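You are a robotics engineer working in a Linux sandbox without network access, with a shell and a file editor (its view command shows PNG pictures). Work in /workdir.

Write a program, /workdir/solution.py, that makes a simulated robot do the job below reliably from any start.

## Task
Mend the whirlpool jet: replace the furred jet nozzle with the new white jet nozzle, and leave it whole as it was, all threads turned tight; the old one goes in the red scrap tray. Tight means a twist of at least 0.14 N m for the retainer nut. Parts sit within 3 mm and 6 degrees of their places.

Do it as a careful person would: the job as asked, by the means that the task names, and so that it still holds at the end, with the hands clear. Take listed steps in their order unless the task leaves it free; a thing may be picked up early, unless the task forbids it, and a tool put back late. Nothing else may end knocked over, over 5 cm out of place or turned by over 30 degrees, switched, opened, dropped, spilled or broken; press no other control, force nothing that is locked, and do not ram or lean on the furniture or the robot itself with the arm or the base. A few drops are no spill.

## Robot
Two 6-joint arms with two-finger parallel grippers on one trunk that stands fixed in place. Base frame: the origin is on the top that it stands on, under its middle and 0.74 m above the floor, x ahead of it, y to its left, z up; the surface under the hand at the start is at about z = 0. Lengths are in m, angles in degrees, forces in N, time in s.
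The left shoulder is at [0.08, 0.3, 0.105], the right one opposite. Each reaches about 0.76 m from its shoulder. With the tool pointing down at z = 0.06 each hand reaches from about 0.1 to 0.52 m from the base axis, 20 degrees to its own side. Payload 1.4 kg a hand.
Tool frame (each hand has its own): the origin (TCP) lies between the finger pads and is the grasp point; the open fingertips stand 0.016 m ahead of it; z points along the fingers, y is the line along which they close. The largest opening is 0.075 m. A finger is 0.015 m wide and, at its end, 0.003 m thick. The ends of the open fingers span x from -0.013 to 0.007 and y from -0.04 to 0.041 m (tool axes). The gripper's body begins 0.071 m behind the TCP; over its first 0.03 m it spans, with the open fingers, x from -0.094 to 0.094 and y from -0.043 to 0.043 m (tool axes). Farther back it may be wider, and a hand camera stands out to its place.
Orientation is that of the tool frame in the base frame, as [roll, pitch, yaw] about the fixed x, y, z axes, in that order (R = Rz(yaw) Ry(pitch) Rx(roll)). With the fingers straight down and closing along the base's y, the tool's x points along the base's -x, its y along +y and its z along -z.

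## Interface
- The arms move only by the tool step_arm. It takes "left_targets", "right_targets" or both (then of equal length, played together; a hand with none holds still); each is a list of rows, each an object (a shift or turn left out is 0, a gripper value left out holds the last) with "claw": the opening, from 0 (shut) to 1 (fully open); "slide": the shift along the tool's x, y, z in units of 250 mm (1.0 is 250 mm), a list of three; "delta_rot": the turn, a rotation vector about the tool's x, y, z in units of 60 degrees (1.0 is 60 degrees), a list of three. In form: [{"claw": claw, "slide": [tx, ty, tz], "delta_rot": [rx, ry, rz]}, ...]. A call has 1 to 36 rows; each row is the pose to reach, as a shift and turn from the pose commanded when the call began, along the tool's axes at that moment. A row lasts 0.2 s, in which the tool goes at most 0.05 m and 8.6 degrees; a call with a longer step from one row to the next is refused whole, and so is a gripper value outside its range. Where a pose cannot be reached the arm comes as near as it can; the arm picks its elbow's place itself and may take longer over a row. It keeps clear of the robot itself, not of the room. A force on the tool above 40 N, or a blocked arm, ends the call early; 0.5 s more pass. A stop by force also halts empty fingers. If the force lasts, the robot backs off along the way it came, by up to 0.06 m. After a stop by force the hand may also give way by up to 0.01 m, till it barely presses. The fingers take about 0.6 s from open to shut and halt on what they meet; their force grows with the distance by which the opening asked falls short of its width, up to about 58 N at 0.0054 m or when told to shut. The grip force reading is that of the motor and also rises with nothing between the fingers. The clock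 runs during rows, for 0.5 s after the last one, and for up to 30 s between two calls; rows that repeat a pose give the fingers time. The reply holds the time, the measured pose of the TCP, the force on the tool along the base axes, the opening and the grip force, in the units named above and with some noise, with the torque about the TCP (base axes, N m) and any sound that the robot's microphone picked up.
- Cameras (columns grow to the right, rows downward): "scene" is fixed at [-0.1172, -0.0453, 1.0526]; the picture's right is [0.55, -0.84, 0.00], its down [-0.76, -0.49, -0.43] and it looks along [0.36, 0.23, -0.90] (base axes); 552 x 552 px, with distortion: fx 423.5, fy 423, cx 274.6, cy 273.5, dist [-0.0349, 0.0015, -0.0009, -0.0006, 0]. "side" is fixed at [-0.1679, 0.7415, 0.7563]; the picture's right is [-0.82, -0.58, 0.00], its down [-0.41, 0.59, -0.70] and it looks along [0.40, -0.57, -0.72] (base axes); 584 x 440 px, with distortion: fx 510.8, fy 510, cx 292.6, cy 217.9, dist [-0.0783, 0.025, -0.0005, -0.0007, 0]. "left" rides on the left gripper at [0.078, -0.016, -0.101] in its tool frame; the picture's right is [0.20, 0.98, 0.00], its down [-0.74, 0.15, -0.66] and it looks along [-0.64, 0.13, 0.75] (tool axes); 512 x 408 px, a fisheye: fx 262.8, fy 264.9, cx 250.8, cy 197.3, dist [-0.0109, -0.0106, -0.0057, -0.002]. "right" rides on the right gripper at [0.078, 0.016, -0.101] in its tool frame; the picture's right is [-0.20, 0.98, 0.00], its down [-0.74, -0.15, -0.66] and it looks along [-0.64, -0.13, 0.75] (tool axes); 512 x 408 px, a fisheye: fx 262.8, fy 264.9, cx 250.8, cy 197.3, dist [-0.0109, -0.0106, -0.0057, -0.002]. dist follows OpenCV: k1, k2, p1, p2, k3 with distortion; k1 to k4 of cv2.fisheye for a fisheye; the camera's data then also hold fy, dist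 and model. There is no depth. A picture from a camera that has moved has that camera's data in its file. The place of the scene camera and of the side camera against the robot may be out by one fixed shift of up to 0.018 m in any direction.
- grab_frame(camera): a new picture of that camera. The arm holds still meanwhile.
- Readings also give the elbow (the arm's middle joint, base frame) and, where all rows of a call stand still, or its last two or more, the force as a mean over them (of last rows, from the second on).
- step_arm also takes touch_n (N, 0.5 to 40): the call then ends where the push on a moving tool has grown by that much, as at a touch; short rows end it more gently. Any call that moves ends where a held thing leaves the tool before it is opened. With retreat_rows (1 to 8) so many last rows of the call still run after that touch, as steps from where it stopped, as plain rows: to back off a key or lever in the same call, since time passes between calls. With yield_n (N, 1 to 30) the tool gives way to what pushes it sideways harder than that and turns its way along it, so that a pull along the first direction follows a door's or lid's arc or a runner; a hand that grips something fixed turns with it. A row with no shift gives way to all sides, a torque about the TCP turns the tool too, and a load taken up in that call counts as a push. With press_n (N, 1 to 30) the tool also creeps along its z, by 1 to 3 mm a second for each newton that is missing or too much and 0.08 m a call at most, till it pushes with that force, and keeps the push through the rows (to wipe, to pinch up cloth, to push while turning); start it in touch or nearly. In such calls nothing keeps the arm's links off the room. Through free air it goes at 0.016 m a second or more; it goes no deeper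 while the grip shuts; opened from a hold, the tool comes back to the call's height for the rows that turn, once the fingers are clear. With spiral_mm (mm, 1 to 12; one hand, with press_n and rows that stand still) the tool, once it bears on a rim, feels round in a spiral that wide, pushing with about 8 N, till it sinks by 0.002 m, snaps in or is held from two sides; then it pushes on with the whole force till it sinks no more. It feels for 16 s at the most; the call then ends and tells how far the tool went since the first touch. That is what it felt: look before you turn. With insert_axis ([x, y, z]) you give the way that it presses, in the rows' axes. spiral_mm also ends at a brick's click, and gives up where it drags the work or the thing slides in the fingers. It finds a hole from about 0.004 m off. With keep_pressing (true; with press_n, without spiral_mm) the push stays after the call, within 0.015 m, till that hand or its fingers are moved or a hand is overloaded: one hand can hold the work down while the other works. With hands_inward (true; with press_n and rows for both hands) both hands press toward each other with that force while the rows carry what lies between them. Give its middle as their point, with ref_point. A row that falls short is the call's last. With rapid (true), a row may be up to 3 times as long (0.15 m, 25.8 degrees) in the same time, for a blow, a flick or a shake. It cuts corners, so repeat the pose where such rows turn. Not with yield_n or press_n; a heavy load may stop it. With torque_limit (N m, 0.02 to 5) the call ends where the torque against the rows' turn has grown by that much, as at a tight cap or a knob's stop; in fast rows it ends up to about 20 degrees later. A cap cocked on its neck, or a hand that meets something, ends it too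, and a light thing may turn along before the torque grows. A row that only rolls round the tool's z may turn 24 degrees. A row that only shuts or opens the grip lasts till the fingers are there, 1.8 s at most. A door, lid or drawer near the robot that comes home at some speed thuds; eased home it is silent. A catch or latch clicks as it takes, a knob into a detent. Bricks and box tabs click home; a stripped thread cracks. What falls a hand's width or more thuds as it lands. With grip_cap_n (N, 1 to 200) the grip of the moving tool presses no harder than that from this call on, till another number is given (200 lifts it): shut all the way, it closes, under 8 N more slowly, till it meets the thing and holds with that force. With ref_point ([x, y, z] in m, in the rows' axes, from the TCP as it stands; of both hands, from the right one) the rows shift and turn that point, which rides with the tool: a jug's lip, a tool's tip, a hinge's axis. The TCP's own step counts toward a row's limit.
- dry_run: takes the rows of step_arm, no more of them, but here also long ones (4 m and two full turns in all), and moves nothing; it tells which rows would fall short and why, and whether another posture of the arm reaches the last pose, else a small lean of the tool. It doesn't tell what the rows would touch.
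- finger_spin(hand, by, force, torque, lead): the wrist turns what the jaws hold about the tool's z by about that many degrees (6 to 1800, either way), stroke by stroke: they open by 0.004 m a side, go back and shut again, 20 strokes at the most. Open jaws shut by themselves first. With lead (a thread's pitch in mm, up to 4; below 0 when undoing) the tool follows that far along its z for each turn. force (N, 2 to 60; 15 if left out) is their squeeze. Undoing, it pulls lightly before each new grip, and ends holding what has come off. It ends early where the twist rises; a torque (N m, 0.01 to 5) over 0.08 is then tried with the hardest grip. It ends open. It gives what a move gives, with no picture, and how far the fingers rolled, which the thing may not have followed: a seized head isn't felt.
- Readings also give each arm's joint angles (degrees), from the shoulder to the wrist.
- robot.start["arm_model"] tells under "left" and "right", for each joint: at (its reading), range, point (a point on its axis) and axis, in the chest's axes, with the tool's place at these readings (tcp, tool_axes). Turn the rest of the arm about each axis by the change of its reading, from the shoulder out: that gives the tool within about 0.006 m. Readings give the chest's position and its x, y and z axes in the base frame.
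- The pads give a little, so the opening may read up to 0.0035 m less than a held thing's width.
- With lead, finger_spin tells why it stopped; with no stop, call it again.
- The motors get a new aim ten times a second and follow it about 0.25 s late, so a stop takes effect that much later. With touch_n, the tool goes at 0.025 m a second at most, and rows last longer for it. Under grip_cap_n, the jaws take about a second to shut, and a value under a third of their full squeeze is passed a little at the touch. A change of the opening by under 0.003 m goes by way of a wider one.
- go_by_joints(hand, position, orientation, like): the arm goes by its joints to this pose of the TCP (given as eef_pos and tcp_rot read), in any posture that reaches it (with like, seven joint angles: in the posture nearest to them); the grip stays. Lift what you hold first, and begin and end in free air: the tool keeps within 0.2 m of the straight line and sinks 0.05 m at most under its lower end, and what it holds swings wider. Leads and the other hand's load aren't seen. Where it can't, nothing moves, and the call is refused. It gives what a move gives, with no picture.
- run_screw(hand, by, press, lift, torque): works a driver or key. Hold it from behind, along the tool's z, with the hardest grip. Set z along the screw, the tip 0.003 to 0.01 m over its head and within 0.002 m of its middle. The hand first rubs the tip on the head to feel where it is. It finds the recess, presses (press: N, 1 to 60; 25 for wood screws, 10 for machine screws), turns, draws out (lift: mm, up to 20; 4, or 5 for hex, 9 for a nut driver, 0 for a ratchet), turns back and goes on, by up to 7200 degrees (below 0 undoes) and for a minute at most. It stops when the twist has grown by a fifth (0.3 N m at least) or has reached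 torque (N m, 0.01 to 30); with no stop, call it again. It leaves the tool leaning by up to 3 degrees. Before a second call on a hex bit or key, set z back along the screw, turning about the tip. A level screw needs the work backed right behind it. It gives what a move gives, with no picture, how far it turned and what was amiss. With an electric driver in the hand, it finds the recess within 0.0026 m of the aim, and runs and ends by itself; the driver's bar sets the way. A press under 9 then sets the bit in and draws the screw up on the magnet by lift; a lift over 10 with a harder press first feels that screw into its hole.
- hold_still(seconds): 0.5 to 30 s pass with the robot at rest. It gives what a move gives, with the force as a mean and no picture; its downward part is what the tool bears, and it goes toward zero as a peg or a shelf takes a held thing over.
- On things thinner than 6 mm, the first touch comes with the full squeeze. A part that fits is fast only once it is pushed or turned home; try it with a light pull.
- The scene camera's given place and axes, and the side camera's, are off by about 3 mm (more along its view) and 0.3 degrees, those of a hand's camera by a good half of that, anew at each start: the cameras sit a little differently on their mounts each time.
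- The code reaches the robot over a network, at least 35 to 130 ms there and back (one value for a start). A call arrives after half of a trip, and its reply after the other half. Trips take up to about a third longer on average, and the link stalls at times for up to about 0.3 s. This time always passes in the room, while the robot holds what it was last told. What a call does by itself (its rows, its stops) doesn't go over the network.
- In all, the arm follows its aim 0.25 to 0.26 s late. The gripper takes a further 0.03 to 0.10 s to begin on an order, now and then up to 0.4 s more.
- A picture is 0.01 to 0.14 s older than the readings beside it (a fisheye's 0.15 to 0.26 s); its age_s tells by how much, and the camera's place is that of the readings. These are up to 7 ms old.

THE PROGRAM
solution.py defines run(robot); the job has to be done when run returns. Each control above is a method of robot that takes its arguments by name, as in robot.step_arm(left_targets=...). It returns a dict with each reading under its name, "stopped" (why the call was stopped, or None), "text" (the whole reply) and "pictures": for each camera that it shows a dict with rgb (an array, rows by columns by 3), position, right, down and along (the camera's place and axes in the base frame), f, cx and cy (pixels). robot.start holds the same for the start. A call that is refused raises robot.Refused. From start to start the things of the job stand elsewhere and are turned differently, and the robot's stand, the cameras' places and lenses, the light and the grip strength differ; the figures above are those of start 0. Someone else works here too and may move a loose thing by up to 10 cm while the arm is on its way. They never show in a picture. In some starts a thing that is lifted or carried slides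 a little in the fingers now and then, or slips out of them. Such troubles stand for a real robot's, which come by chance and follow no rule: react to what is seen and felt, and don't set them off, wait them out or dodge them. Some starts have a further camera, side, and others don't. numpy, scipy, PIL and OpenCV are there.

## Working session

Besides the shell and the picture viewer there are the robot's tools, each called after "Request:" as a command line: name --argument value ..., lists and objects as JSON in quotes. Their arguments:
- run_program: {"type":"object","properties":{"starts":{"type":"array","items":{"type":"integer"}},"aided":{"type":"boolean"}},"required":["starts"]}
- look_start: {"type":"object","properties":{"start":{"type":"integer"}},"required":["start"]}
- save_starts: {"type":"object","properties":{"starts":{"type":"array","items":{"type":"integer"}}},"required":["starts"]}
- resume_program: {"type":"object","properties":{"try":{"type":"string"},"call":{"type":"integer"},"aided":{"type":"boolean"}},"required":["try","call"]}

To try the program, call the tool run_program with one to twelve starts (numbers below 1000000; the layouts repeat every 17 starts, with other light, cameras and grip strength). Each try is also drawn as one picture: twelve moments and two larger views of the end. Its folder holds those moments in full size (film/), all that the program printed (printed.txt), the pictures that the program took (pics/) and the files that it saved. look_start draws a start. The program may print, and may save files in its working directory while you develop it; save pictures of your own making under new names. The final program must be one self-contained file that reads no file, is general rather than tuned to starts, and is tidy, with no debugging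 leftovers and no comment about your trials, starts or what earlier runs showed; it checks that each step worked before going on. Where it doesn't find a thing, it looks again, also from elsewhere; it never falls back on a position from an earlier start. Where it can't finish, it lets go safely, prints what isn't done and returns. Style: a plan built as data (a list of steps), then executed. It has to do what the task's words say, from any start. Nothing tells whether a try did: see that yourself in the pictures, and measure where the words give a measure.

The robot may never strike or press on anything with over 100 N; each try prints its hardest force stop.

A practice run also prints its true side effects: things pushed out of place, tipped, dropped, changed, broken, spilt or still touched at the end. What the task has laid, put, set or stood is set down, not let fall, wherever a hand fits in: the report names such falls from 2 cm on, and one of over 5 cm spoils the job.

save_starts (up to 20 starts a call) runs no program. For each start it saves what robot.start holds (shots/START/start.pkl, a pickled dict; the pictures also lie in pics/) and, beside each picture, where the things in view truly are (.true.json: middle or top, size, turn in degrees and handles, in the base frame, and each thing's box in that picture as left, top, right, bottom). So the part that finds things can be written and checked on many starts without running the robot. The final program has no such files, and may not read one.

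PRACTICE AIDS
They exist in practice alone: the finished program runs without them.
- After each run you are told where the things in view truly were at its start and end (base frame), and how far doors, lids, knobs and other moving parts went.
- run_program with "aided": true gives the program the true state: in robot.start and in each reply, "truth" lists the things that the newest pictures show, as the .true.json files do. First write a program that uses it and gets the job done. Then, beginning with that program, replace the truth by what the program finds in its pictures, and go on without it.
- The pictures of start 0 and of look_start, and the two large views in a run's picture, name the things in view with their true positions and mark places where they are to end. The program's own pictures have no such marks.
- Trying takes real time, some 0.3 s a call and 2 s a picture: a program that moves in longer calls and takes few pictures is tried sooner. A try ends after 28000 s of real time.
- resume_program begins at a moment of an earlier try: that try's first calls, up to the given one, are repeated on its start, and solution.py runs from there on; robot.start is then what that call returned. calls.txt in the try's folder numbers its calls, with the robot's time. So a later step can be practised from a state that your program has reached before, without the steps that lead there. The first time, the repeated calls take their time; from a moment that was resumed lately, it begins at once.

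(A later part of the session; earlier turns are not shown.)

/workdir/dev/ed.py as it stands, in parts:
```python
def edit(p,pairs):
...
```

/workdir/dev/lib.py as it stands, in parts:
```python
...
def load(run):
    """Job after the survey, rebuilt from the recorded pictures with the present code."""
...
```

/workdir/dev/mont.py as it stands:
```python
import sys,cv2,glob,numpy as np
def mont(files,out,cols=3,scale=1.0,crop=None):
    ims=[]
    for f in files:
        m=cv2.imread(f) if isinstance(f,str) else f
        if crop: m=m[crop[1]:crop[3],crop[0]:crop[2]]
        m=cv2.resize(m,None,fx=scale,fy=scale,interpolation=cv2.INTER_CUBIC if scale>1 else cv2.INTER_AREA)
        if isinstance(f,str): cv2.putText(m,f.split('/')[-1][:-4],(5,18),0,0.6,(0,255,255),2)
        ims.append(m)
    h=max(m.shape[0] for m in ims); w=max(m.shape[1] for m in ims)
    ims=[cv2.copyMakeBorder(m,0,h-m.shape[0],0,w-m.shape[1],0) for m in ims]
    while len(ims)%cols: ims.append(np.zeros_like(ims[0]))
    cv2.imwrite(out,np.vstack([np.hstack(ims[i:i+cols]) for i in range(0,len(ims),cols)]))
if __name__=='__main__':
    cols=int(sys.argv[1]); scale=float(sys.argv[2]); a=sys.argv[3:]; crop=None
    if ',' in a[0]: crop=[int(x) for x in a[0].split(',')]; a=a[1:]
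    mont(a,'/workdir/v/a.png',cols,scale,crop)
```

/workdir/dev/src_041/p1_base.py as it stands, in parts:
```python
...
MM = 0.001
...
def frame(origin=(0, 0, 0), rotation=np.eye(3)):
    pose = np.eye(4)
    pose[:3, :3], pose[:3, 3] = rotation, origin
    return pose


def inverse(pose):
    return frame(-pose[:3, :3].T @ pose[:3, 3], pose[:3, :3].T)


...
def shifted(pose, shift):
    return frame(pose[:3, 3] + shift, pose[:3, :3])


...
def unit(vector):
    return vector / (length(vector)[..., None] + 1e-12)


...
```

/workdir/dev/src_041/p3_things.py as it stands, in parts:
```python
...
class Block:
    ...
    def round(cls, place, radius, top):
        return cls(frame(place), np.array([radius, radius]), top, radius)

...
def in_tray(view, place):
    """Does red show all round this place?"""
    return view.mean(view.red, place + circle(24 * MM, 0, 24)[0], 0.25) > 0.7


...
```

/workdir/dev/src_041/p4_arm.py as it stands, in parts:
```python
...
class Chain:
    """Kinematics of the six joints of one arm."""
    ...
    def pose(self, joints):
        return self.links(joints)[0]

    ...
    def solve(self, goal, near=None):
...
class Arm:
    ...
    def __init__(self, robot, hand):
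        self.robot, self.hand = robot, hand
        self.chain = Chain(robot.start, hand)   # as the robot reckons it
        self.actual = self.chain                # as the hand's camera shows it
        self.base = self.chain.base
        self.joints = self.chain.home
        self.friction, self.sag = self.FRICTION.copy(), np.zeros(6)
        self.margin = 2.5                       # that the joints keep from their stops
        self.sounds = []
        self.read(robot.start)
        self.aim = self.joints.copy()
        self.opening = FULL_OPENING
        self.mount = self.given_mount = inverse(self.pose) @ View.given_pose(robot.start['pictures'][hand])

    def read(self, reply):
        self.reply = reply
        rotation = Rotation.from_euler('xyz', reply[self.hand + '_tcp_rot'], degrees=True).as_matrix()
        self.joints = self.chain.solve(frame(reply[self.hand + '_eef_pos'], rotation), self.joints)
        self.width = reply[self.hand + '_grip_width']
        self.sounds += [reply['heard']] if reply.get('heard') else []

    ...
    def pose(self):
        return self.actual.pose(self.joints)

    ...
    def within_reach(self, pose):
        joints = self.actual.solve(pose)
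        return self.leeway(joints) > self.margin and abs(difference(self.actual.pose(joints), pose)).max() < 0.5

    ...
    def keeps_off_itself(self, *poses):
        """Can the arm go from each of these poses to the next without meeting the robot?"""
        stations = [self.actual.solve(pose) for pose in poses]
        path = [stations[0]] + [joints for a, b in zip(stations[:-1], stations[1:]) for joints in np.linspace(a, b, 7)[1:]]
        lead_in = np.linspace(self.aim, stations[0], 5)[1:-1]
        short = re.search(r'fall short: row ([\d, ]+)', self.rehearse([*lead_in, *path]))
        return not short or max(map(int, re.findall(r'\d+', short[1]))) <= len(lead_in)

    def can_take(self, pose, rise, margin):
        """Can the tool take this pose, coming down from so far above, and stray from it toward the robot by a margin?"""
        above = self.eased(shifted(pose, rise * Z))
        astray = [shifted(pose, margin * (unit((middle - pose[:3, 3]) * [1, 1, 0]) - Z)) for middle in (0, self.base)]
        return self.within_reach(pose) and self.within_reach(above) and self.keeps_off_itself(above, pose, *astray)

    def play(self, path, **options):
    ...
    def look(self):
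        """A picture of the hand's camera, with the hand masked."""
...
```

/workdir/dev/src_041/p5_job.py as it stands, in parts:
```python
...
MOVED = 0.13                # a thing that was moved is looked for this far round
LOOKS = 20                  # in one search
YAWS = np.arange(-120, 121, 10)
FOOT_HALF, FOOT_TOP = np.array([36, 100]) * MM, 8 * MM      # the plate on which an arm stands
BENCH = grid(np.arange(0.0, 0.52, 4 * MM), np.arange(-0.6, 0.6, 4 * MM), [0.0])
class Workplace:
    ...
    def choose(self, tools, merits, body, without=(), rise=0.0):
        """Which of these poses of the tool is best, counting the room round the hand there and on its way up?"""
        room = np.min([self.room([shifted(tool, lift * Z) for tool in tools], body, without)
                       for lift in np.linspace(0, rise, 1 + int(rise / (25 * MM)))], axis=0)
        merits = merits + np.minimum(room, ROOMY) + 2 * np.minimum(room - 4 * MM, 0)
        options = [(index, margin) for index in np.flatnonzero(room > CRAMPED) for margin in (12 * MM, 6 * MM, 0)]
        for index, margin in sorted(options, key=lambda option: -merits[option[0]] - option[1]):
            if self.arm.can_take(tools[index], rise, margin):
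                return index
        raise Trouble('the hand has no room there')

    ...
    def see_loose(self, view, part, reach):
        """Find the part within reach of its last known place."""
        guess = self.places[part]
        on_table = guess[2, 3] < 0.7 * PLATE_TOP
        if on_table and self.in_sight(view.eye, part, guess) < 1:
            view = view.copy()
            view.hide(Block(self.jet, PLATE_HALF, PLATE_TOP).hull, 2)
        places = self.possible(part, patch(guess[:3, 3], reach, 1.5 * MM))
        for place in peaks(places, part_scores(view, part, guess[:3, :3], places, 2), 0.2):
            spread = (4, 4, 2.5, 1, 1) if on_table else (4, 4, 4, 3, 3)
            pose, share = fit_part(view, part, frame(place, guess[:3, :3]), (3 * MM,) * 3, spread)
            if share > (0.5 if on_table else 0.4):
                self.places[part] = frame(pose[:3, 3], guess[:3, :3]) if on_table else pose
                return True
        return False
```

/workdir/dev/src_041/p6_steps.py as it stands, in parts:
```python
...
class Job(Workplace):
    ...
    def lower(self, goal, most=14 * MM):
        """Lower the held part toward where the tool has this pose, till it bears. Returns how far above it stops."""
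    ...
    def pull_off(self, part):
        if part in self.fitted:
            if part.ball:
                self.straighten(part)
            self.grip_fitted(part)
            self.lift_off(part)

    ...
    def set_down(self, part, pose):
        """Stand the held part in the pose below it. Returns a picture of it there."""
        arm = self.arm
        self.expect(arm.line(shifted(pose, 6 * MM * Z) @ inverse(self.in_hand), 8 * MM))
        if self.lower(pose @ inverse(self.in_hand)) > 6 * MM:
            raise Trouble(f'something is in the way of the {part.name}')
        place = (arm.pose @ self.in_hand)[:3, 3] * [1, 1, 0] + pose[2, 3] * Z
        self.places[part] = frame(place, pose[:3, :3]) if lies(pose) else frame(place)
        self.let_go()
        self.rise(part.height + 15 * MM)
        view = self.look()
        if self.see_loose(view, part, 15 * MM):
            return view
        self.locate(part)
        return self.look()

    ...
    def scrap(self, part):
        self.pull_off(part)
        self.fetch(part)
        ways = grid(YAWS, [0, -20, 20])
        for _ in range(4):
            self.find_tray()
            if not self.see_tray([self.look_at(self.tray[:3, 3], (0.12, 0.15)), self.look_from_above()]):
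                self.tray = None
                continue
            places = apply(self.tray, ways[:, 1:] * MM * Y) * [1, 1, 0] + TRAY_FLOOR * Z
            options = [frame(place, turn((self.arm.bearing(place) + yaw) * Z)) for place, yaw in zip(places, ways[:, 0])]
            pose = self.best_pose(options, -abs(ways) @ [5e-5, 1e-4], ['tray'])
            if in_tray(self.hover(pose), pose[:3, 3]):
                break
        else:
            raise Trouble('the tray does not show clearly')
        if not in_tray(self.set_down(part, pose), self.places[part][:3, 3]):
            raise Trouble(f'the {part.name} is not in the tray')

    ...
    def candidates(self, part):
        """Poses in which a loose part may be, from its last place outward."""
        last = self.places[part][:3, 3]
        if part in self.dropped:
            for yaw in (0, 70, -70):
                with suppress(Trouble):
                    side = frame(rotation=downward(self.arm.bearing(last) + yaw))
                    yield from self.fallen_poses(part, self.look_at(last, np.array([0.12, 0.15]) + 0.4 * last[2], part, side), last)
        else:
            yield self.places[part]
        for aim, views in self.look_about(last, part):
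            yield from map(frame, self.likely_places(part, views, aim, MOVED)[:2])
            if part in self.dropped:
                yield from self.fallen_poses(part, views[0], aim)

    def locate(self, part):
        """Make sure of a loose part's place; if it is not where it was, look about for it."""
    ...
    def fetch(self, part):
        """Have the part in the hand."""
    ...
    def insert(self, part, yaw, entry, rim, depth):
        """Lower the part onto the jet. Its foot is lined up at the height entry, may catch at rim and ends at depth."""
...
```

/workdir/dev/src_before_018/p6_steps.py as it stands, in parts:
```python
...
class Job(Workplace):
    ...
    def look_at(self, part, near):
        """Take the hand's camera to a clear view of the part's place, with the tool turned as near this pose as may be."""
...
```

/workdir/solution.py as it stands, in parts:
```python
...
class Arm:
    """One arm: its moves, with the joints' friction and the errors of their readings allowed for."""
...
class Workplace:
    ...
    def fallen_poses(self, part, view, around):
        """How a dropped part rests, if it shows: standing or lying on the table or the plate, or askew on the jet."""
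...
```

```bash
cd /workdir; grep -n "=====\|: the \|: something\|not done" runs/041_start104/log.txt | cut -c1-150 | head -60; awk -F'[][]' '$2+0>=2400 && $2+0<=2410' runs/041_start104/log.txt | cut -c1-260 | head; grep -c DRY runs/041_start104/log.txt
```

```text
1:[0] ===== find the jet
7:[7] ===== survey the bench
39:[37] ===== find the scrap tray
40:[37] ===== find the white nozzle
67:[63]    DRY left hand would fall short: row 16, 17, 18, 19, 20, 21, 22 (row 16: the arm would meet the
86:[82]    DRY left hand would fall short: row 21, 22 (row 21: the arm would meet the robot's body; short
113:[109]    DRY left hand would fall short: row 22 (row 22: the arm would meet the robot's body; short by 
119:[116] ===== pull the trim ring off
132:[133] ===== put the trim ring aside
148:[153] ===== unscrew the retainer nut
195:[234] ===== put the retainer nut aside
212:[256] ===== take the furred nozzle out
232:[279] ===== put the furred nozzle in the scrap tray
316:[394]    DRY left hand would fall short: row 10 (row 10: the arm would meet the other arm; short by 0.0
354:[462] put the furred nozzle in the scrap tray: the furred nozzle was not found
357:[465] ===== put the furred nozzle in the scrap tray
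386:[499] put the furred nozzle in the scrap tray: the hand has no room there
389:[502] ===== put the furred nozzle in the scrap tray
395:[509] put the furred nozzle in the scrap tray: the hand has no room there
398:[512] ===== put the furred nozzle in the scrap tray
453:[583] ===== seat the white nozzle
455:[585]    DRY left hand would fall short: row 21, 22 (row 21: the arm would meet the robot's body; short
459:[589]    DRY left hand would fall short: row 10, 15, 16, 17, 18, 19, 20, 21, 22 (row 10: the arm would 
460:[590]    DRY left hand would fall short: row 13, 14, 15, 16, 17, 18, 19, 20, 21, 22 (row 13: the arm wo
498:[634] seat the white nozzle: the white nozzle slipped out of the fingers
501:[637] ===== seat the white nozzle
574:[757] ===== screw the retainer nut on tight
613:[799] screw the retainer nut on tight: the retainer nut slipped out of the fingers
616:[802] ===== screw the retainer nut on tight
673:[851] screw the retainer nut on tight: the hand has no room there
676:[854] ===== screw the retainer nut on tight
869:[1164] screw the retainer nut on tight: the retainer nut was not found
872:[1167] ===== screw the retainer nut on tight
1030:[1299]    DRY left hand would fall short: row 12, 13, 14, 15, 16, 17, 18, 19, 20, 21, 22 (row 12: the ar
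1031:[1300]    DRY left hand would fall short: row 13, 14, 15, 16, 17, 18, 19, 20, 21, 22 (row 13: the arm wo
1882:[2148] screw the retainer nut on tight: the retainer nut was not found
1884:[2149] ===== screw the retainer nut on tight
6118:[6382] screw the retainer nut on tight: the retainer nut was not found
6120:[6383] ===== screw the retainer nut on tight
10354:[10616] screw the retainer nut on tight: the retainer nut was not found
10356:[10617] not done: screw the retainer nut on tight; snap the trim ring on; stand clear
[2400]    DRY left hand would fall short: row 1, 2, 3, 4, 5, 6, 7, 8, 9, 10, 11, 12, 13, 14, 15, 16, 17,
[2401]    DRY left hand would fall short: row 1, 2, 3, 4, 5, 6, 7, 8, 9, 10, 11, 12, 13, 14, 15, 16, 17,
[2402]    DRY left hand would fall short: row 1, 2, 3, 4, 5, 6, 7, 8, 9, 10, 11, 12, 13, 14, 15, 16, 17,
[2403]    DRY left hand would fall short: row 1, 2, 3, 4, 5, 6, 7, 8, 9, 10, 11, 12, 13, 14, 15, 16, 17,
[2404]    DRY left hand would fall short: row 1, 2, 3, 4, 5, 6, 7, 8, 9, 10, 11, 12, 13, 14, 15, 16, 17,
[2405]    DRY left hand would fall short: row 1, 2, 3, 4, 5, 6, 7, 8, 9, 10, 11, 12, 13, 14, 15, 16, 17,
[2406]    DRY left hand would fall short: row 1, 2, 3, 4, 5, 6, 7, 8, 9, 10, 11, 12, 13, 14, 15, 16, 17,
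[2407]    DRY left hand would fall short: row 1, 2, 3, 4, 5, 6, 7, 8, 9, 10, 11, 12, 13, 14, 15, 16, 17,
[2408]    DRY left hand would fall short: row 1, 2, 3, 4, 5, 6, 7, 8, 9, 10, 11, 12, 13, 14, 15, 16, 17,
[2409]    DRY left hand would fall short: row 1, 2, 3, 4, 5, 6, 7, 8, 9, 10, 11, 12, 13, 14, 15, 16, 17,
9344
```

```bash
cd /workdir; sed -n 1010,1033p runs/041_start104/log.txt | sed "s/  */ /g" | cut -c1-200; echo ...; sed -n 1872,1887p runs/041_start104/log.txt | sed "s/  */ /g" | cut -c1-200; echo; sed -n 380,400p runs/041_start104/log.txt | sed "s/  */ /g" | cut -c1-200; ls runs/041_start104/pics | grep png | sort -n | sed -n 30,60p | tr '\n' ' '; cat src/p2_view.py
```

```text
[1289] fit_part (retainer nut) -> (<[377.5 -7.7 -1.2] z[ 0. -0.4] y0>, 0.243)
[1289] confirm (retainer nut) -> False
[1289] fit_part (retainer nut) -> (<[226.2 294.5 62.1] z[-9.5 30.1] y3>, 0.242)
[1289] fit_part (retainer nut) -> (<[224.7 281.9 54.4] z[ 5.1 13.3] y-1>, 0.356)
[1289] fit_part (retainer nut) -> (<[305.9 -8.8 -3.6] z[2.7 0.3] y-0>, 0.209)
[1289] fit_part (retainer nut) -> (<[235.1 280.3 63.8] z[-2.4 -9.9] y-0>, 0.254)
[1289] fit_part (retainer nut) -> (<[222.4 281.3 56.5] z[11.8 11.6] y-1>, 0.339)
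[1289] fit_part (retainer nut) -> (<[231.1 289.7 57. ] z[-26.8 32.5] y12>, 0.366)
[1289] fallen_poses (retainer nut) -> ()
[1293] mv t1354 n6 <[306.7 -9.3 134.4] z[ 1.4 -1.3] y-172> lag [ 0.4 1.8 -0.1 1. 0.4 -0.4] F [-3.8 4.2 -2.9] Tz 0.08 w 74.8 
[1296] mv t1361 n25 <[109.5 422.4 121.1] z[-0.8 -2.6] y139> lag [ 1.1 -0.4 -0.4 -0.1 1.5 1.6] F [2.4 0.9 3.3] Tz -0.05 w 74.8 
[1297] look W[230 287 83]/-162/0 N[226 492 11]/52/180 R[313 149 17]/-115/0 F[192 120 22]/-141/0 T[191 117 13]/-157/0
[1298] likely_places (retainer nut) -> ()
[1298] fit_part (retainer nut) -> (<[236.2 290.7 60.2] z[-25. 28.8] y10>, 0.336)
[1298] fit_part (retainer nut) -> (<[234.9 292.5 58.1] z[-22.1 22.4] y5>, 0.38)
[1298] fit_part (retainer nut) -> (<[234.8 288.8 59. ] z[-11.8 34.8] y4>, 0.269)
[1298] fit_part (retainer nut) -> (<[234.3 292.2 61.7] z[-33. 18.7] y9>, 0.421)
[1298] fit_part (retainer nut) -> (<[234.4 292.8 57.6] z[-19.1 21.5] y6>, 0.331)
[1298] fit_part (retainer nut) -> (<[233.5 297.5 61.5] z[-33.7 8.8] y5>, 0.347)
[1298] fallen_poses (retainer nut) -> (<[234.3 292.2 61.7] z[-33. 18.7] y9>)
[1299] DRY left hand would fall short: row 12, 13, 14, 15, 16, 17, 18, 19, 20, 21, 22 (row 12: the ar
[1300] DRY left hand would fall short: row 13, 14, 15, 16, 17, 18, 19, 20, 21, 22 (row 13: the arm wo
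[1301] plan_grip (retainer nut) -> (<[234.3 292.2 61.7] z[-33. 18.7] y-36>, <[ 0. 0. 20.5] z[0. 0.] y180>)
[1305] mv t1366 n7 <[111.1 421.7 158.1] z[9.8 9.1] y140> lag [ 0.3 -0.3 -0.7 -0.1 1.3 -1.7] F [-1.7 0.7 -4.2] Tz -0.06 w 74.8 
...
[2139] DRY left hand would fall short: row 1, 2, 3, 4, 5, 6, 7, 8, 9, 10, 11, 12, 13, 14, 15, 16, 17,
[2140] DRY left hand would fall short: row 1, 2, 3, 4, 5, 6, 7, 8, 9, 10, 11, 12, 13, 14, 15, 16, 17,
[2141] DRY left hand would fall short: row 1, 2, 3, 4, 5, 6, 7, 8, 9, 10, 11, 12, 13, 14, 15, 16, 17,
[2142] DRY left hand would fall short: row 1, 2, 3, 4, 5, 6, 7, 8, 9, 10, 11, 12, 13, 14, 15, 16, 17,
[2143] DRY left hand would fall short: row 1, 2, 3, 4, 5, 6, 7, 8, 9, 10, 11, 12, 13, 14, 15, 16, 17,
[2144] DRY left hand would fall short: row 1, 2, 3, 4, 5, 6, 7, 8, 9, 10, 11, 12, 13, 14, 15, 16, 17,
[2145] DRY left hand would fall short: row 1, 2, 3, 4, 5, 6, 7, 8, 9, 10, 11, 12, 13, 14, 15, 16, 17,
[2146] DRY left hand would fall short: row 1, 2, 3, 4, 5, 6, 7, 8, 9, 10, 11, 12, 13, 14, 15, 16, 17,
[2147] DRY left hand would fall short: row 1, 2, 3, 4, 5, 6, 7, 8, 9, 10, 11, 12, 13, 14, 15, 16, 17,
[2148] DRY left hand would fall short: row 1, 2, 3, 4, 5, 6, 7, 8, 9, 10, 11, 12, 13, 14, 15, 16, 17,
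[2148] screw the retainer nut on tight: the retainer nut was not found
[2149] mv t1538 n2 <[ -7.3 426.7 195.5] z[-19.2 14.8] y44> lag [0.9 0.2 0.2 0.2 0.5 0.5] F [1.8 3.2 0.6] Tz 0.06 w 74.8 
[2149] ===== screw the retainer nut on tight
[2150] DRY left hand would fall short: row 1, 2, 3, 4, 5, 6, 7, 8, 9, 10, 11, 12, 13, 14, 15, 16, 17,
[2151] DRY left hand would fall short: row 1, 2, 3, 4, 5, 6, 7, 8, 9, 10, 11, 12, 13, 14, 15, 16, 17,
[2152] DRY left hand would fall short: row 1, 2, 3, 4, 5, 6, 7, 8, 9, 10, 11, 12, 13, 14, 15, 16, 17,

[492] plan_grip (furred nozzle) -> (<[197.4 113.2 -3. ] z[-0.6 1.3] y-56>, <[ 0. 0. 40.] z[0. 0.] y180>)
[496] mv t507 n5 <[198.4 116.4 84.3] z[ 0.7 -0.8] y124> lag [ 0.6 -0.8 -0.6 -0.4 -0. -0.5] F [-0.9 -0.6 -3.1] Tz 0.06 w 74.9 
[498] mv t508 n5 <[199.3 112.9 81.9] z[0.1 0. ] y124> lag [ 0.9 0.5 -0.8 0.6 -0.1 -0.1] F [-2.8 4.5 -2.8] Tz -0.03 w 74.9 
[499] look S[230 287 61]/-90/0 W[138 248 18]/136/0 N[317 428 11]/-109/0 R[313 149 17]/-115/0 F[196 122 22]/-140/0 T[191 117 13]/-157/0
[499] fit_part (furred nozzle) -> (<[197.9 112.8 -3.8] z[-0.3 1. ] y0>, 0.51)
[499] confirm (furred nozzle) -> True
[499] put the furred nozzle in the scrap tray: the hand has no room there
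[500] mv t510 n2 <[200.6 113.3 82. ] z[ 0.2 -0.1] y124> lag [ 0.6 -0.1 -0.1 -0. 0. -0.5] F [-1.3 0.3 0.4] Tz 0.04 w 74.9 
[502] mv t513 n9 <[200.9 114.2 135. ] z[0.1 0. ] y124> lag [ 0.6 -0. -1. 0.4 0. -0.5] F [-2.4 2. -3.9] Tz 0.04 w 74.9 
[502] ===== put the furred nozzle in the scrap tray
[506] mv t516 n5 <[199.6 113.5 134.7] z[0.1 0. ] y124> lag [ 1. -0.1 0.7 -0. -0.1 -0.1] F [ 2.5 -3. 3.1] Tz -0.05 w 74.9 
[508] mv t518 n7 <[202.3 108.4 82.1] z[ 0.9 -1. ] y124> lag [ 1.1 0.6 1. 0.4 0. -0.5] F [0.7 0.8 2.6] Tz 0.05 w 74.9 
[509] look S[230 287 61]/-90/0 W[138 248 18]/136/0 N[317 428 11]/-109/0 R[313 149 17]/-115/0 F[196 122 22]/-140/0 T[191 117 13]/-157/0
[509] fit_part (furred nozzle) -> (<[197.2 112.8 -4. ] z[-0.3 0.9] y0>, 0.518)
[509] confirm (furred nozzle) -> True
[509] put the furred nozzle in the scrap tray: the hand has no room there
[510] mv t520 n2 <[202.8 110.2 82.3] z[ 0.8 -0.9] y124> lag [ 0.8 -0.1 -0. -0.4 -0. -0.5] F [-1.9 1.5 -1.6] Tz 0.03 w 74.9 
[512] mv t523 n9 <[201.6 112.9 136.6] z[0.1 0. ] y124> lag [ 0.7 0.3 -0.3 -0.8 0.1 -0.4] F [-2.6 3.2 -3.6] Tz -0.01 w 74.9 
[512] ===== put the furred nozzle in the scrap tray
[516] mv t527 n5 <[198.9 110.7 137.4] z[ 0.3 -0.3] y125> lag [ 0.9 -1. 1.2 0.1 -0.1 -0.2] F [ 4.3 -3.5 2.1] Tz -0.04 w 74.9 
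[518] mv t529 n7 <[201. 108.5 82.7] z[ 0.9 -1.2] y125> lag [ 0.8 0.8 1.1 0.4 0.1 -0.6] F [-0.9 -0.7 2.6] Tz 0.02 w 74.9 
364_scene.png 369_left.png 370_scene.png 378_left.png 385_left.png 386_scene.png 394_left.png 402_left.png 410_left.png 411_scene.png 416_left.png 417_scene.png 422_left.png 423_scene.png 428_left.png 429_scene.png 439_left.png 448_left.png 449_scene.png 454_left.png 455_scene.png 462_left.png 463_scene.png 468_left.png 469_scene.png 476_left.png 477_scene.png 486_left.png 487_scene.png 498_left.png 499_scene.png 

# ---------------------------------------------------------------- pictures

TABLE_BRIGHTNESS = 160
WOOD = np.array([207, 162, 111])
NEAR_TABLE = grid(np.arange(0, 0.34, 3 * MM), np.arange(-0.4, 0.45, 3 * MM), [0.0])


def red_over_blue(rgb):
    return (rgb[..., 0] - rgb[..., 2]) / (rgb.sum(-1) + 30)


class View:
    """A picture with its camera's pose, its colour maps and a mask of what can be trusted in it."""

    DIRECTIONS = 12
    BATCH = 2000            # places that are tried at once

    def __init__(self, picture, pose=None):
        self.lens = picture
        rgb = cv2.GaussianBlur(np.asarray(picture['rgb'], np.float32), (0, 0), 0.8)
        self.pose = self.given_pose(picture) if pose is None else pose
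        self.clear = np.zeros(rgb.shape[:2], np.uint8)
        self.clear[3:-3, 3:-3] = 1
        if picture.get('model') == 'fisheye':
            rows, columns = np.indices(self.clear.shape)
            self.clear[np.hypot(columns - picture['cx'], rows - picture['cy']) > 0.93 * picture['f']] = 0
        table = self.table_colour(rgb)
        exposure = TABLE_BRIGHTNESS / float(table.mean())
        self.smooth, self.table_warmth = exposure * rgb, float(red_over_blue(exposure * table))
        self.burnt = rgb[..., 0] > 250
        self.maps = {}

    @staticmethod
    def given_pose(picture):
        axes = np.array([picture['right'], picture['down'], picture['along']]).T
        return frame(picture['position'], Rotation.from_matrix(axes).as_matrix())

    def copy(self):
        """The same picture with a mask of its own."""
        other = copy.copy(self)
        other.clear = self.clear.copy()
        return other

    @property
    def eye(self):
        return self.pose[:3, 3]

    def project(self, points):
        x, y, z = np.moveaxis(apply(inverse(self.pose), points), -1, 0)
        lens, k = self.lens, self.lens.get('dist', np.zeros(5))
        if lens.get('model') == 'fisheye':
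            radius = np.hypot(x, y) + 1e-12
            angle = np.arctan2(radius, z)
            square = np.minimum(angle, 1.2) ** 2
            gain = angle * (1 + square * (k[0] + square * (k[1] + square * (k[2] + square * k[3])))) / radius
            u, v = x * gain, y * gain
        else:
            a, b = x / np.maximum(z, 1e-3), y / np.maximum(z, 1e-3)
            square = np.minimum(a * a + b * b, 1.5)
            gain = 1 + square * (k[0] + square * (k[1] + square * k[4]))
            u = a * gain + 2 * k[2] * a * b + k[3] * (square + 2 * a * a)
            v = b * gain + 2 * k[3] * a * b + k[2] * (square + 2 * b * b)
        return np.stack([lens['f'] * u + lens['cx'], lens.get('fy', lens['f']) * v + lens['cy']], -1)

    def cells(self, pixels):
        rows, columns = self.clear.shape
        return (np.clip(np.rint(pixels[..., 1]), 0, rows - 1).astype(int),
                np.clip(np.rint(pixels[..., 0]), 0, columns - 1).astype(int))

    def sees(self, points):
        return self.clear[self.cells(self.project(points))] > 0

    def overlooks(self, points, slant=1.3):
        """Does the camera look down on these points steeply enough?"""
        return length((points - self.eye)[..., :2]) < slant * self.eye[2]

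    def shows(self, part, places):
        """Would a part that stands at these places show well?"""
        return self.overlooks(places) & (self.sees(places[..., None, :] + part.hull).mean(-1) > 0.8)

    def hide(self, points, margin=3):
        """Mask the convex outline of these points."""
        hull = cv2.convexHull(np.clip(self.project(points), -5000, 5000).astype(np.int32))
        cv2.fillPoly(self.clear, [hull], 0)
        cv2.polylines(self.clear, [hull], True, 0, 2 * margin + 1)

    def mean(self, image, points, least=0.0):
        """Mean of a map over the visible ones among the points; 0 where too few are visible."""
        if points.ndim > 2 and len(points) > self.BATCH:
            return np.concatenate([self.mean(image, some, least) for some in batches(points, self.BATCH)])
        cells = self.cells(self.project(points))
        seen = self.clear[cells]
        return (image[cells] * seen).sum(-1) / np.maximum(seen.sum(-1), 1) * (seen.mean(-1) >= least)

    def table_colour(self, rgb):
        """The colour that the bare table near the robot has in this picture."""
        places = NEAR_TABLE[self.overlooks(NEAR_TABLE) & self.sees(NEAR_TABLE)]
        colours = rgb[self.cells(self.project(places))]
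        wooden = (abs(red_over_blue(colours) - red_over_blue(WOOD)) < 0.095) & (colours[:, 0] > 140)
        return np.median(colours[wooden], axis=0) if wooden.sum() > 200 else WOOD

    @cached_property
    def warmth(self):
        """Bare wood is at 1 and colourless things are near 0."""
        return red_over_blue(self.smooth) / self.table_warmth

    @cached_property
    def brightness(self):
        return self.smooth.mean(-1) / TABLE_BRIGHTNESS

    @cached_property
    def grey(self):
        return ramp(self.warmth, 0.8, 0.5)

    @cached_property
    def pale(self):
        return self.grey * ramp(self.brightness, 0.4, 0.62)

    @cached_property
    def white(self):
        return ramp(self.warmth, 1.05, 0.75) * ramp(self.brightness, 0.55, 0.8)

    @cached_property
    def red(self):
        red, green, blue = np.moveaxis(self.smooth, -1, 0)
        return ramp((red - green - 1.5 * abs(green - blue)) / (red + green + 20), 0.1, 0.18)

    @cached_property
    def brown(self):
        return ramp(self.warmth, 1.25, 1.5) * (1 - self.red)

    @cached_property
    def wood(self):
        """Glare makes the table brighter and less warm in like measure."""
        return ramp(self.warmth * self.brightness, 0.55, 0.7) * ramp(self.warmth, 1.9, 1.7) * ramp(self.brightness, 0.6, 0.75)

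    @cached_property
    def foreign(self):
        return 1 - self.wood

    def channels(self, kind):
        red, green, blue = np.moveaxis(self.smooth, -1, 0)
        return {'plate': [blue - 0.75 * red], 'any': [(red + green + blue) / 3, red - blue]}[kind]

    def edge_map(self, kind, slack):
        """For each direction, from 0 to 255: is there an edge within so many pixels? In shadow a fainter one counts."""
        if (kind, slack) not in self.maps:
            slopes = [np.gradient(channel) for channel in self.channels(kind)]
            total = np.sqrt(sum(down ** 2 + right ** 2 for down, right in slopes))
            faint = 6 * np.clip(cv2.GaussianBlur(self.brightness, (0, 0), 5), 0.2, 1) ** 0.6
            disc = cv2.getStructuringElement(cv2.MORPH_ELLIPSE, (2 * slack + 1,) * 2)
            layers = []
            for angle in np.arange(self.DIRECTIONS) * np.pi / self.DIRECTIONS:
                across = np.sqrt(sum((right * np.cos(angle) + down * np.sin(angle)) ** 2 for down, right in slopes))
                layer = (across / (total + 1e-3)) ** 10 * total ** 2 / (total ** 2 + faint ** 2)
                layers.append(cv2.GaussianBlur(cv2.dilate(layer.astype(np.float32), disc), (0, 0), 0.6 * slack + 0.3))
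            self.maps[kind, slack] = np.rint(255 * np.array(layers)).astype(np.uint8)
        return self.maps[kind, slack]

    def normals(self, points, tangents):
        pixels = self.project(points)
        along = unit(self.project(points + 1e-4 * tangents) - pixels)
        return pixels, np.stack([along[..., 1], -along[..., 0]], -1)

    def edge_scores(self, points, tangents, shifts, kind='any', slack=1, unseen=0.3):
        """How well an outline meets the picture's edges under each of the shifts."""
        normals = self.normals(points, tangents)[1]
        layers = np.rint(np.arctan2(normals[:, 1], normals[:, 0]) / np.pi * self.DIRECTIONS).astype(int) % self.DIRECTIONS
        scores = []
        for some in batches(shifts, self.BATCH // 4):
            cells = self.cells(self.project(points + some[:, None]))
            scores.append(np.where(self.clear[cells], self.edge_map(kind, slack)[(layers, *cells)] / 255, unseen).mean(-1))
        return np.concatenate(scores)

    def nearest_edges(self, points, tangents, reach, kind):
        """For each outline point: the edge next to it, the direction across, and how distinct it is."""
        pixels, normals = self.normals(points, tangents)
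        steps = span(reach + 0.5, 0.125)
        probes = pixels[:, None] + normals[:, None] * steps[:, None]
        slope = np.sqrt(sum(
            (8 * np.gradient(map_coordinates(channel, [probes[..., 1], probes[..., 0]], mode='nearest'), axis=1)) ** 2
            for channel in self.channels(kind)))
        peak = (slope >= np.roll(slope, 1, 1)) & (slope >= np.roll(slope, -1, 1)) & (abs(steps) <= reach)
        best = np.argmax(peak * slope * np.exp(-0.5 * (steps / reach) ** 2), axis=1)
        each = np.arange(len(points))
        strength = (peak * slope)[each, best]
        return probes[each, best], normals, strength ** 2 / (strength ** 2 + 16)

    def fit(self, outline, pose, spread, kind='any', reaches=(4, 3, 2, 1.5)):
        """Fit a body's pose to the edges of the picture.

        outline(eye) gives the body's visible edges in its own frame; spread tells how far the pose may be off
        along (mm) and about (degrees) the body's axes. Returns the pose and the share of its edges that were met.
        """
        def moved(change):
            return pose @ frame(change[:3] * MM, turn(change[3:]))

        def misses(change):
            off = np.sum((self.project(apply(moved(change), points)) - found) * normals, 1)
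            return np.r_[off * np.sqrt(weights / (1 + (off / (0.25 * reach)) ** 2)), 0.7 * change / spread]

        change = np.zeros(6)
        for reach in reaches:
            now = moved(change)
            points, tangents = outline(apply(inverse(now), self.eye))
            seen = self.sees(apply(now, points))
            if seen.sum() < max(8, 0.3 * len(seen)):
                return pose, 0.0
            points, tangents = points[seen], tangents[seen]
            found, normals, weights = self.nearest_edges(apply(now, points), tangents @ now[:3, :3].T, reach, kind)
            change = least_squares(misses, change, method='lm', xtol=1e-4, ftol=1e-4).x
        off = np.sum((self.project(apply(moved(change), points)) - found) * normals, 1)
        return moved(change), float(np.mean(weights * (abs(off) < 0.7)))
```

```bash
cd /workdir; grep -v "fit_part\|likely\|fallen" runs/041_start104/log.txt | awk -F'[][]' '$2+0>=1305 && $2+0<=1500' | sed "s/  */ /g" | cut -c1-150 | awk '!/DRY/ || c++<6' | tail -22; python3 - <<'E'
import json,glob
from PIL import Image
import numpy as np
fs=sorted(glob.glob('/workdir/runs/041_start104/pics/*_left.png'),key=lambda f:int(f.split('/')[-1].split('_')[0]))
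for f in fs[22:36]:
    j=json.load(open(f[:-4]+'.json')); print(f[-14:], np.round(j['position'],3))
E
```

```text
[1327] mv t1389 n9 <[384.6 -1.8 125.8] z[11.6 -8.3] y-164> lag [-0.1 1.8 -1.1 0.1 -1.3 0. ] F [-8.9 6.3 -4.6] Tz 0.01 w 74.8 
[1329] mv t1391 n6 <[385.9 -5.7 85.2] z[ 0.9 -0.1] y-164> lag [ 0.2 0.9 0.5 0. -0.9 -0.6] F [-8. 6.7 -3.5] Tz -0.07 w 74.8 
[1330] look W[230 287 83]/-162/0 N[226 492 11]/52/180 R[313 149 17]/-115/0 F[192 120 22]/-141/0 T[191 117 13]/-157/0
[1330] confirm (retainer nut) -> False
[1331] plan_grip (retainer nut) -> (<[239.7 299.7 70.2] z[-7.2 23.3] y76>, <[ 0. 0. 20.5] z[0. 0.] y180>)
[1335] mv t1398 n7 <[384.7 -2.8 132.8] z[ 14.2 -10.3] y-162> lag [ 0.2 -0.6 -0. 0.2 -0.4 -0.9] F [ 6.3 -6. 3.2] Tz -0.03 w 74.8 
[1337] mv t1402 n18 <[234.2 295.6 141.2] z[-0. -0.7] y-101> lag [-0.4 0.9 0.4 -0.1 0.1 -1. ] F [ 4.1 -0.6 3. ] Tz -0.07 w 74.8 
[1338] look W[230 287 83]/-162/0 N[226 492 11]/52/180 R[313 149 17]/-115/0 F[192 120 22]/-141/0 T[191 117 13]/-157/0
[1338] confirm (retainer nut) -> False
[1342] mv t1406 n6 <[234.6 296. 174.5] z[5.1 0.5] y-101> lag [ 0.4 -0.4 -0.3 0.3 0.2 -0.3] F [-0.2 -0.8 -3.4] Tz 0.04 w 74.8 
[1344] mv t1410 n19 <[ 34.7 96.5 177.4] z[ 1.4 -4.8] y-160> lag [ 0.4 -0.3 1.6 0.6 -0.3 -0.1] F [ 2.1 -1.7 3.3] Tz -0.06 w 74.8 
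[1346] mv t1412 n6 <[ 29.5 116.1 122.7] z[-0.4 1.7] y-160> lag [ 0.2 2. -0.6 -0.4 -0. -0.6] F [-1.7 0.1 2.8] Tz 0.06 w 74.8 
[1347] look W[230 287 83]/-162/0 N[226 492 11]/52/180 R[313 149 17]/-115/0 F[192 120 22]/-141/0 T[191 117 13]/-157/0
[1352] mv t1417 n7 <[ 30.6 117. 199.3] z[ 0.5 -12.2] y-161> lag [ 0.1 1. -0.3 0.5 -0.1 -0.4] F [-0.6 0.6 -4. ] Tz 0.05 w 74.8 
[1355] mv t1425 n36 <[ -6.6 430. 194.7] z[-18.4 14.6] y45> lag [-180. 14. 2.4 -60.2 3.3 -180.3] F [0.8 2.6 3.4] Tz 0.07 w 74.8 
[1356] mv t1426 n2 <[ -6.6 429.2 195.1] z[-18.6 14.8] y44> lag [0.6 0.4 0.3 0.1 0.2 0.2] F [ 0.6 1.9 -1.1] Tz 0.00 w 74.8 
[1357] DRY left hand would fall short: row 1, 2, 3, 4, 5, 6, 7, 8, 9, 10, 11, 12, 13, 14, 15, 16, 17,
[1358] DRY left hand would fall short: row 1, 2, 3, 4, 5, 6, 7, 8, 9, 10, 11, 12, 13, 14, 15, 16, 17,
[1359] DRY left hand would fall short: row 1, 2, 3, 4, 5, 6, 7, 8, 9, 10, 11, 12, 13, 14, 15, 16, 17,
[1360] DRY left hand would fall short: row 1, 2, 3, 4, 5, 6, 7, 8, 9, 10, 11, 12, 13, 14, 15, 16, 17,
[1361] DRY left hand would fall short: row 1, 2, 3, 4, 5, 6, 7, 8, 9, 10, 11, 12, 13, 14, 15, 16, 17,
[1362] DRY left hand would fall short: row 1, 2, 3, 4, 5, 6, 7, 8, 9, 10, 11, 12, 13, 14, 15, 16, 17,
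s/369_left.png [0.149 0.087 0.231]
s/378_left.png [ 0.171 -0.025  0.188]
s/385_left.png [0.362 0.153 0.228]
s/394_left.png [0.181 0.11  0.185]
s/402_left.png [0.14  0.168 0.182]
s/410_left.png [0.018 0.05  0.228]
s/416_left.png [0.261 0.306 0.229]
s/422_left.png [0.077 0.324 0.227]
s/428_left.png [ 0.118 -0.062  0.232]
s/439_left.png [ 0.111 -0.05   0.179]
s/448_left.png [0.206 0.476 0.23 ]
s/454_left.png [0.35  0.261 0.234]
s/462_left.png [0.325 0.074 0.214]
s/468_left.png [0.147 0.493 0.231]
```

```bash
cd /workdir; python3 - <<'E'
import json,glob,pickle,cv2,sys
import numpy as np
sys.path.insert(0,'dev')
from mont import mont
fs=sorted(glob.glob('/workdir/runs/041_start104/pics/*_left.png'),key=lambda f:int(f.split('/')[-1].split('_')[0]))
ims=[]
for f in fs:
    n=int(f.split('/')[-1].split('_')[0])
    if 285<=n<=395:
        j=json.load(open(f[:-4]+'.json')); print(n, np.round(j['position'],3))
        if np.linalg.norm(np.array(j['position'][:2])-[0.15,0.17])<0.05:
            m=cv2.imread(f)[60:330,120:400]; m=cv2.resize(m,None,fx=1.6,fy=1.6,interpolation=cv2.INTER_CUBIC); cv2.putText(m,str(n),(5,18),0,0.55,(0,255,255),2); ims.append(m)
mont(ims[:6],'/workdir/v/a.png',3,1.0)
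s=pickle.load(open(glob.glob('shots/*/start.pkl')[0],'rb')); print([k for k in s]); print(s['left_joint angles'], s['arm_model']['left']['at'], s['arm_model']['left']['range'])
E
```

```text
288 [0.232 0.422 0.156]
298 [0.152 0.284 0.218]
305 [0.151 0.28  0.223]
322 [0.114 0.097 0.216]
330 [0.14  0.161 0.176]
342 [0.14  0.169 0.196]
350 [0.14  0.167 0.186]
357 [0.141 0.16  0.228]
363 [0.084 0.228 0.226]
369 [0.149 0.087 0.231]
378 [ 0.171 -0.025  0.188]
385 [0.362 0.153 0.228]
394 [0.181 0.11  0.185]
['stopped', 'text', 't', 'left_eef_pos', 'left_tcp_rot', 'left_force', 'left_torque', 'left_grip_width', 'left_finger_force', 'left_joint angles', 'left_elbow', 'right_eef_pos', 'right_tcp_rot', 'right_force', 'right_torque', 'right_grip_width', 'right_finger_force', 'right_joint angles', 'right_elbow', 'chest position', 'chest axes', 'pictures', 'arm_model']
[0.5, 24.5, 0.0, 72.6, 82.8, 89.3, 0.8] [0.53, 24.45, 0.0, 72.57, 82.81, 89.33, 0.84] [[-148.0, 173.0], [-88.0, 118.0], [0.0, 0.0], [2.0, 175.0], [-88.0, 88.0], [2.0, 178.0], [-118.0, 118.0]]
```

View /workdir/v/a.png

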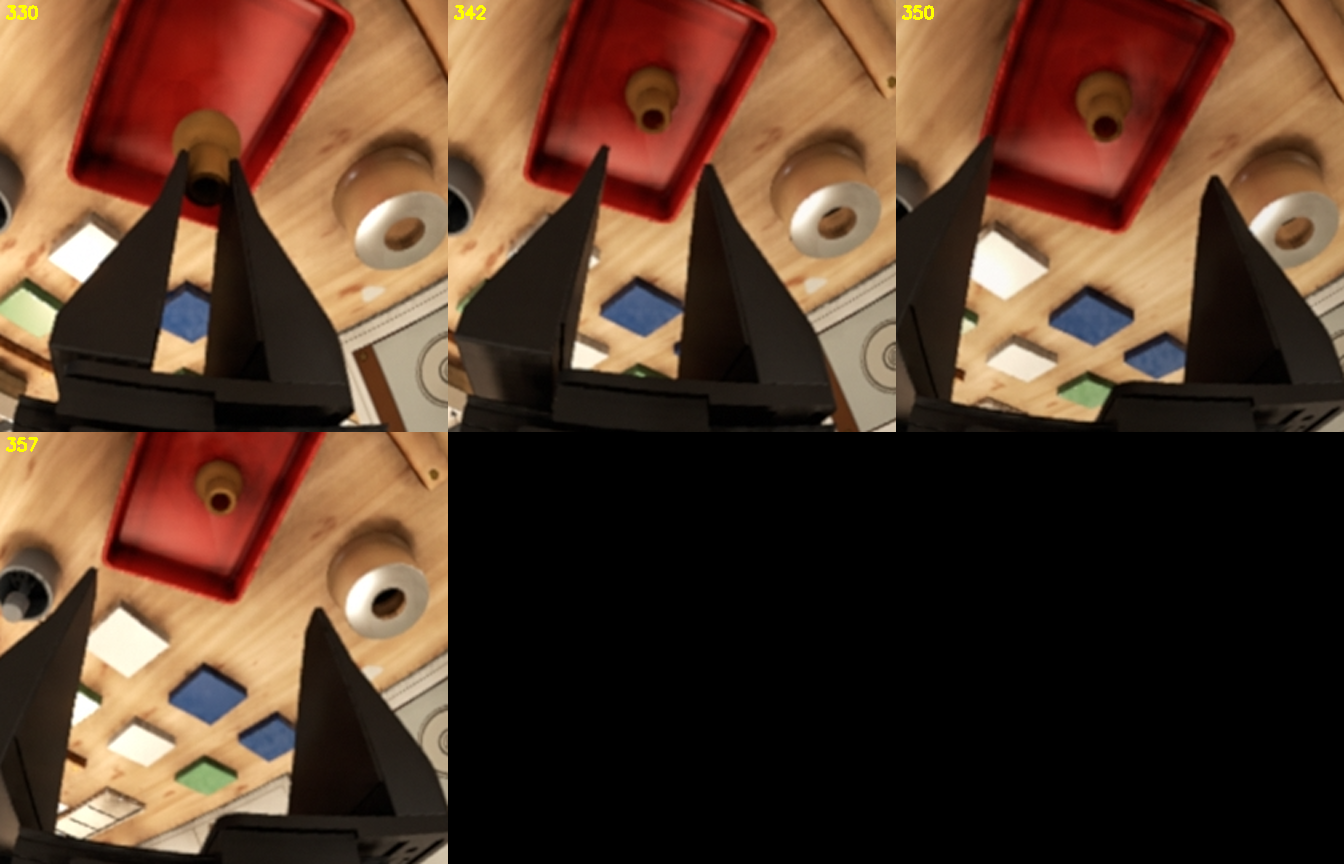

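```bash
cd /workdir; sed -n 1,30p src/p1_base.py; python3 - <<'E'
import pickle,numpy as np
c=pickle.load(open('/workdir/runs/041_start103/calls.pkl','rb'))
print({(x[0], 'left_joint angles' in x[2]) for x in c})
exec(open('dev/ed.py').read())
edit('src/p4_arm.py',[
("""        self.joints = self.chain.solve(frame(reply[self.hand + '_eef_pos'], rotation), self.joints)
""","""        rounded = np.array(reply[self.hand + '_joint angles'])[Chain.JOINTS]
        self.joints = self.chain.solve(frame(reply[self.hand + '_eef_pos'], rotation), rounded)
"""),
("""        self.joints = self.chain.home
        self.friction""","""        self.friction"""),
("""        astray = [shifted(pose, margin * (unit((middle - pose[:3, 3]) * [1, 1, 0]) - Z)) for middle in (0, self.base)]
        return self.within_reach(pose) and self.within_reach(above) and self.keeps_off_itself(above, pose, *astray)
""","""        astray = [shifted(pose, margin * (unit((middle - pose[:3, 3]) * [1, 1, 0]) - Z)) for middle in (0, self.base)]
        return self.within_reach(above) and self.keeps_off_itself(above, pose, *astray)
"""),
])
edit('src/p5_job.py',[
("""LOOKS = 20                  # in one search
""","""LOOKS = 20                  # in one search
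REHEARSALS = 60             # for one choice of a pose
"""),
("""        for index, margin in sorted(options, key=lambda option: -merits[option[0]] - option[1]):
            if self.arm.can_take""","""        options.sort(key=lambda option: -merits[option[0]] - option[1])
        for index, margin in islice((option for option in options if self.arm.within_reach(tools[option[0]])), REHEARSALS):
            if self.arm.can_take"""),
("""            if share > (0.5 if on_table else 0.4):
""","""            if share > (0.36 if in_tray(view, place) else 0.5 if on_table else 0.4):
"""),
])
edit('src/p6_steps.py',[
("""        if self.lower(pose @ inverse(self.in_hand)) > 6 * MM:
""","""        if all(self.lower(pose @ inverse(self.in_hand)) > 6 * MM for _ in range(2)):
"""),
("""        self.pull_off(part)
        self.fetch(part)
        ways = grid""","""        self.pull_off(part)
        if self.held is None:
            self.locate(part)
            if in_tray(self.look(), self.places[part][:3, 3]):
                return
        self.fetch(part)
        ways = grid"""),
])
E
grep -n "import" src/p1_base.py; grep -n "can_take" src/*.py; for r in runs/03[6-9]_start* runs/04[01]_start*; do awk -v r=$r '/DRY/{c++; if(c>m)m=c; next}{c=0}END{if(m>12)print r,m}' $r/log.txt; done
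```

```text
"""Mend the whirlpool jet: swap the furred nozzle for the white one and rebuild the jet.

Lengths are in metres and angles in degrees. A pose is a 4 x 4 matrix in the base frame.
"""
import copy
import re
from contextlib import suppress
from dataclasses import dataclass, replace
from functools import cached_property
from itertools import chain

import cv2
import numpy as np
from scipy.ndimage import map_coordinates
from scipy.optimize import least_squares
from scipy.spatial.transform import Rotation

X, Y, Z = np.eye(3)
MM = 0.001


class Trouble(Exception):
    """A step did not work out."""


# ---------------------------------------------------------------- geometry

def turn(vector):
    return cv2.Rodrigues(np.radians(np.asarray(vector, float)))[0]

{('step_arm', True), ('grab_frame', False), ('dry_run', False), ('start', True)}
5:import copy
6:import re
7:from contextlib import suppress
8:from dataclasses import dataclass, replace
9:from functools import cached_property
10:from itertools import chain
12:import cv2
13:import numpy as np
14:from scipy.ndimage import map_coordinates
15:from scipy.optimize import least_squares
16:from scipy.spatial.transform import Rotation
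src/p4_arm.py:174:    def can_take(self, pose, rise, margin):
src/p5_job.py:112:            if self.arm.can_take(tools[index], rise, margin):
runs/037_start68 25
runs/040_start92 22
runs/040_start97 216
runs/041_start104 4233
```

```bash
cd /workdir; sed -i 's/^from itertools import chain$/from itertools import chain, islice/' src/p1_base.py; cat src/p*.py > solution.py; cp -r src dev/src_042; python3 -m pyflakes solution.py 2>&1 | head; awk 'length>130{print FILENAME": "FNR": "length}' solution.py; python3 - <<'E'
import pickle,glob,numpy as np,importlib.util
spec=importlib.util.spec_from_file_location('s','/workdir/solution.py'); s=importlib.util.module_from_spec(spec); import sys; sys.modules['s']=s; spec.loader.exec_module(s)
c=pickle.load(open('/workdir/runs/041_start103/calls.pkl','rb'))
class R: start=c[0][2]
a=s.Arm(R,'left'); print(a.joints, a.chain.home)
m=0
for x in c[1:]:
    if x[0]=='step_arm' and 'left_targets' in x[1]:
        a.read(x[2]); m=np.maximum(m,abs(a.joints-np.array(x[2]['left_joint angles'])[s.Chain.JOINTS]))
print(m)
E
```

```text
python3.13: No module named pyflakes
solution.py: 1617: 132
[ 0.67916132 24.69981267 76.03178043 79.4570467  89.40278612  0.87105034] [ 0.67 24.75 75.96 79.48 89.39  0.89]
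[0.14599696 0.1492721  0.22198149 0.14574112 0.10365028 0.15410256]
```

```bash
cd /workdir; python3 - <<'E'
exec(open('dev/ed.py').read())
edit('src/p6_steps.py',[
("""                    yield from self.fallen_poses(part, self.look_at(last, np.array([0.12, 0.15]) + 0.4 * last[2], part, side), last)
""","""                    view = self.look_at(last, np.array([0.12, 0.15]) + 0.4 * last[2], part, side)
                    yield from self.fallen_poses(part, view, last)
""")])
E
cat src/p*.py > solution.py; rm -rf dev/src_042; cp -r src dev/src_042; python3 -c "import ast;ast.parse(open('solution.py').read())"; awk 'length>130' solution.py; grep -n "print\|open(\|truth" solution.py
```

```text
1888:            print(f'{title}: {trouble}')
1898:            print('not done: ' + '; '.join(title for title, *_ in PLAN[index:]))
```

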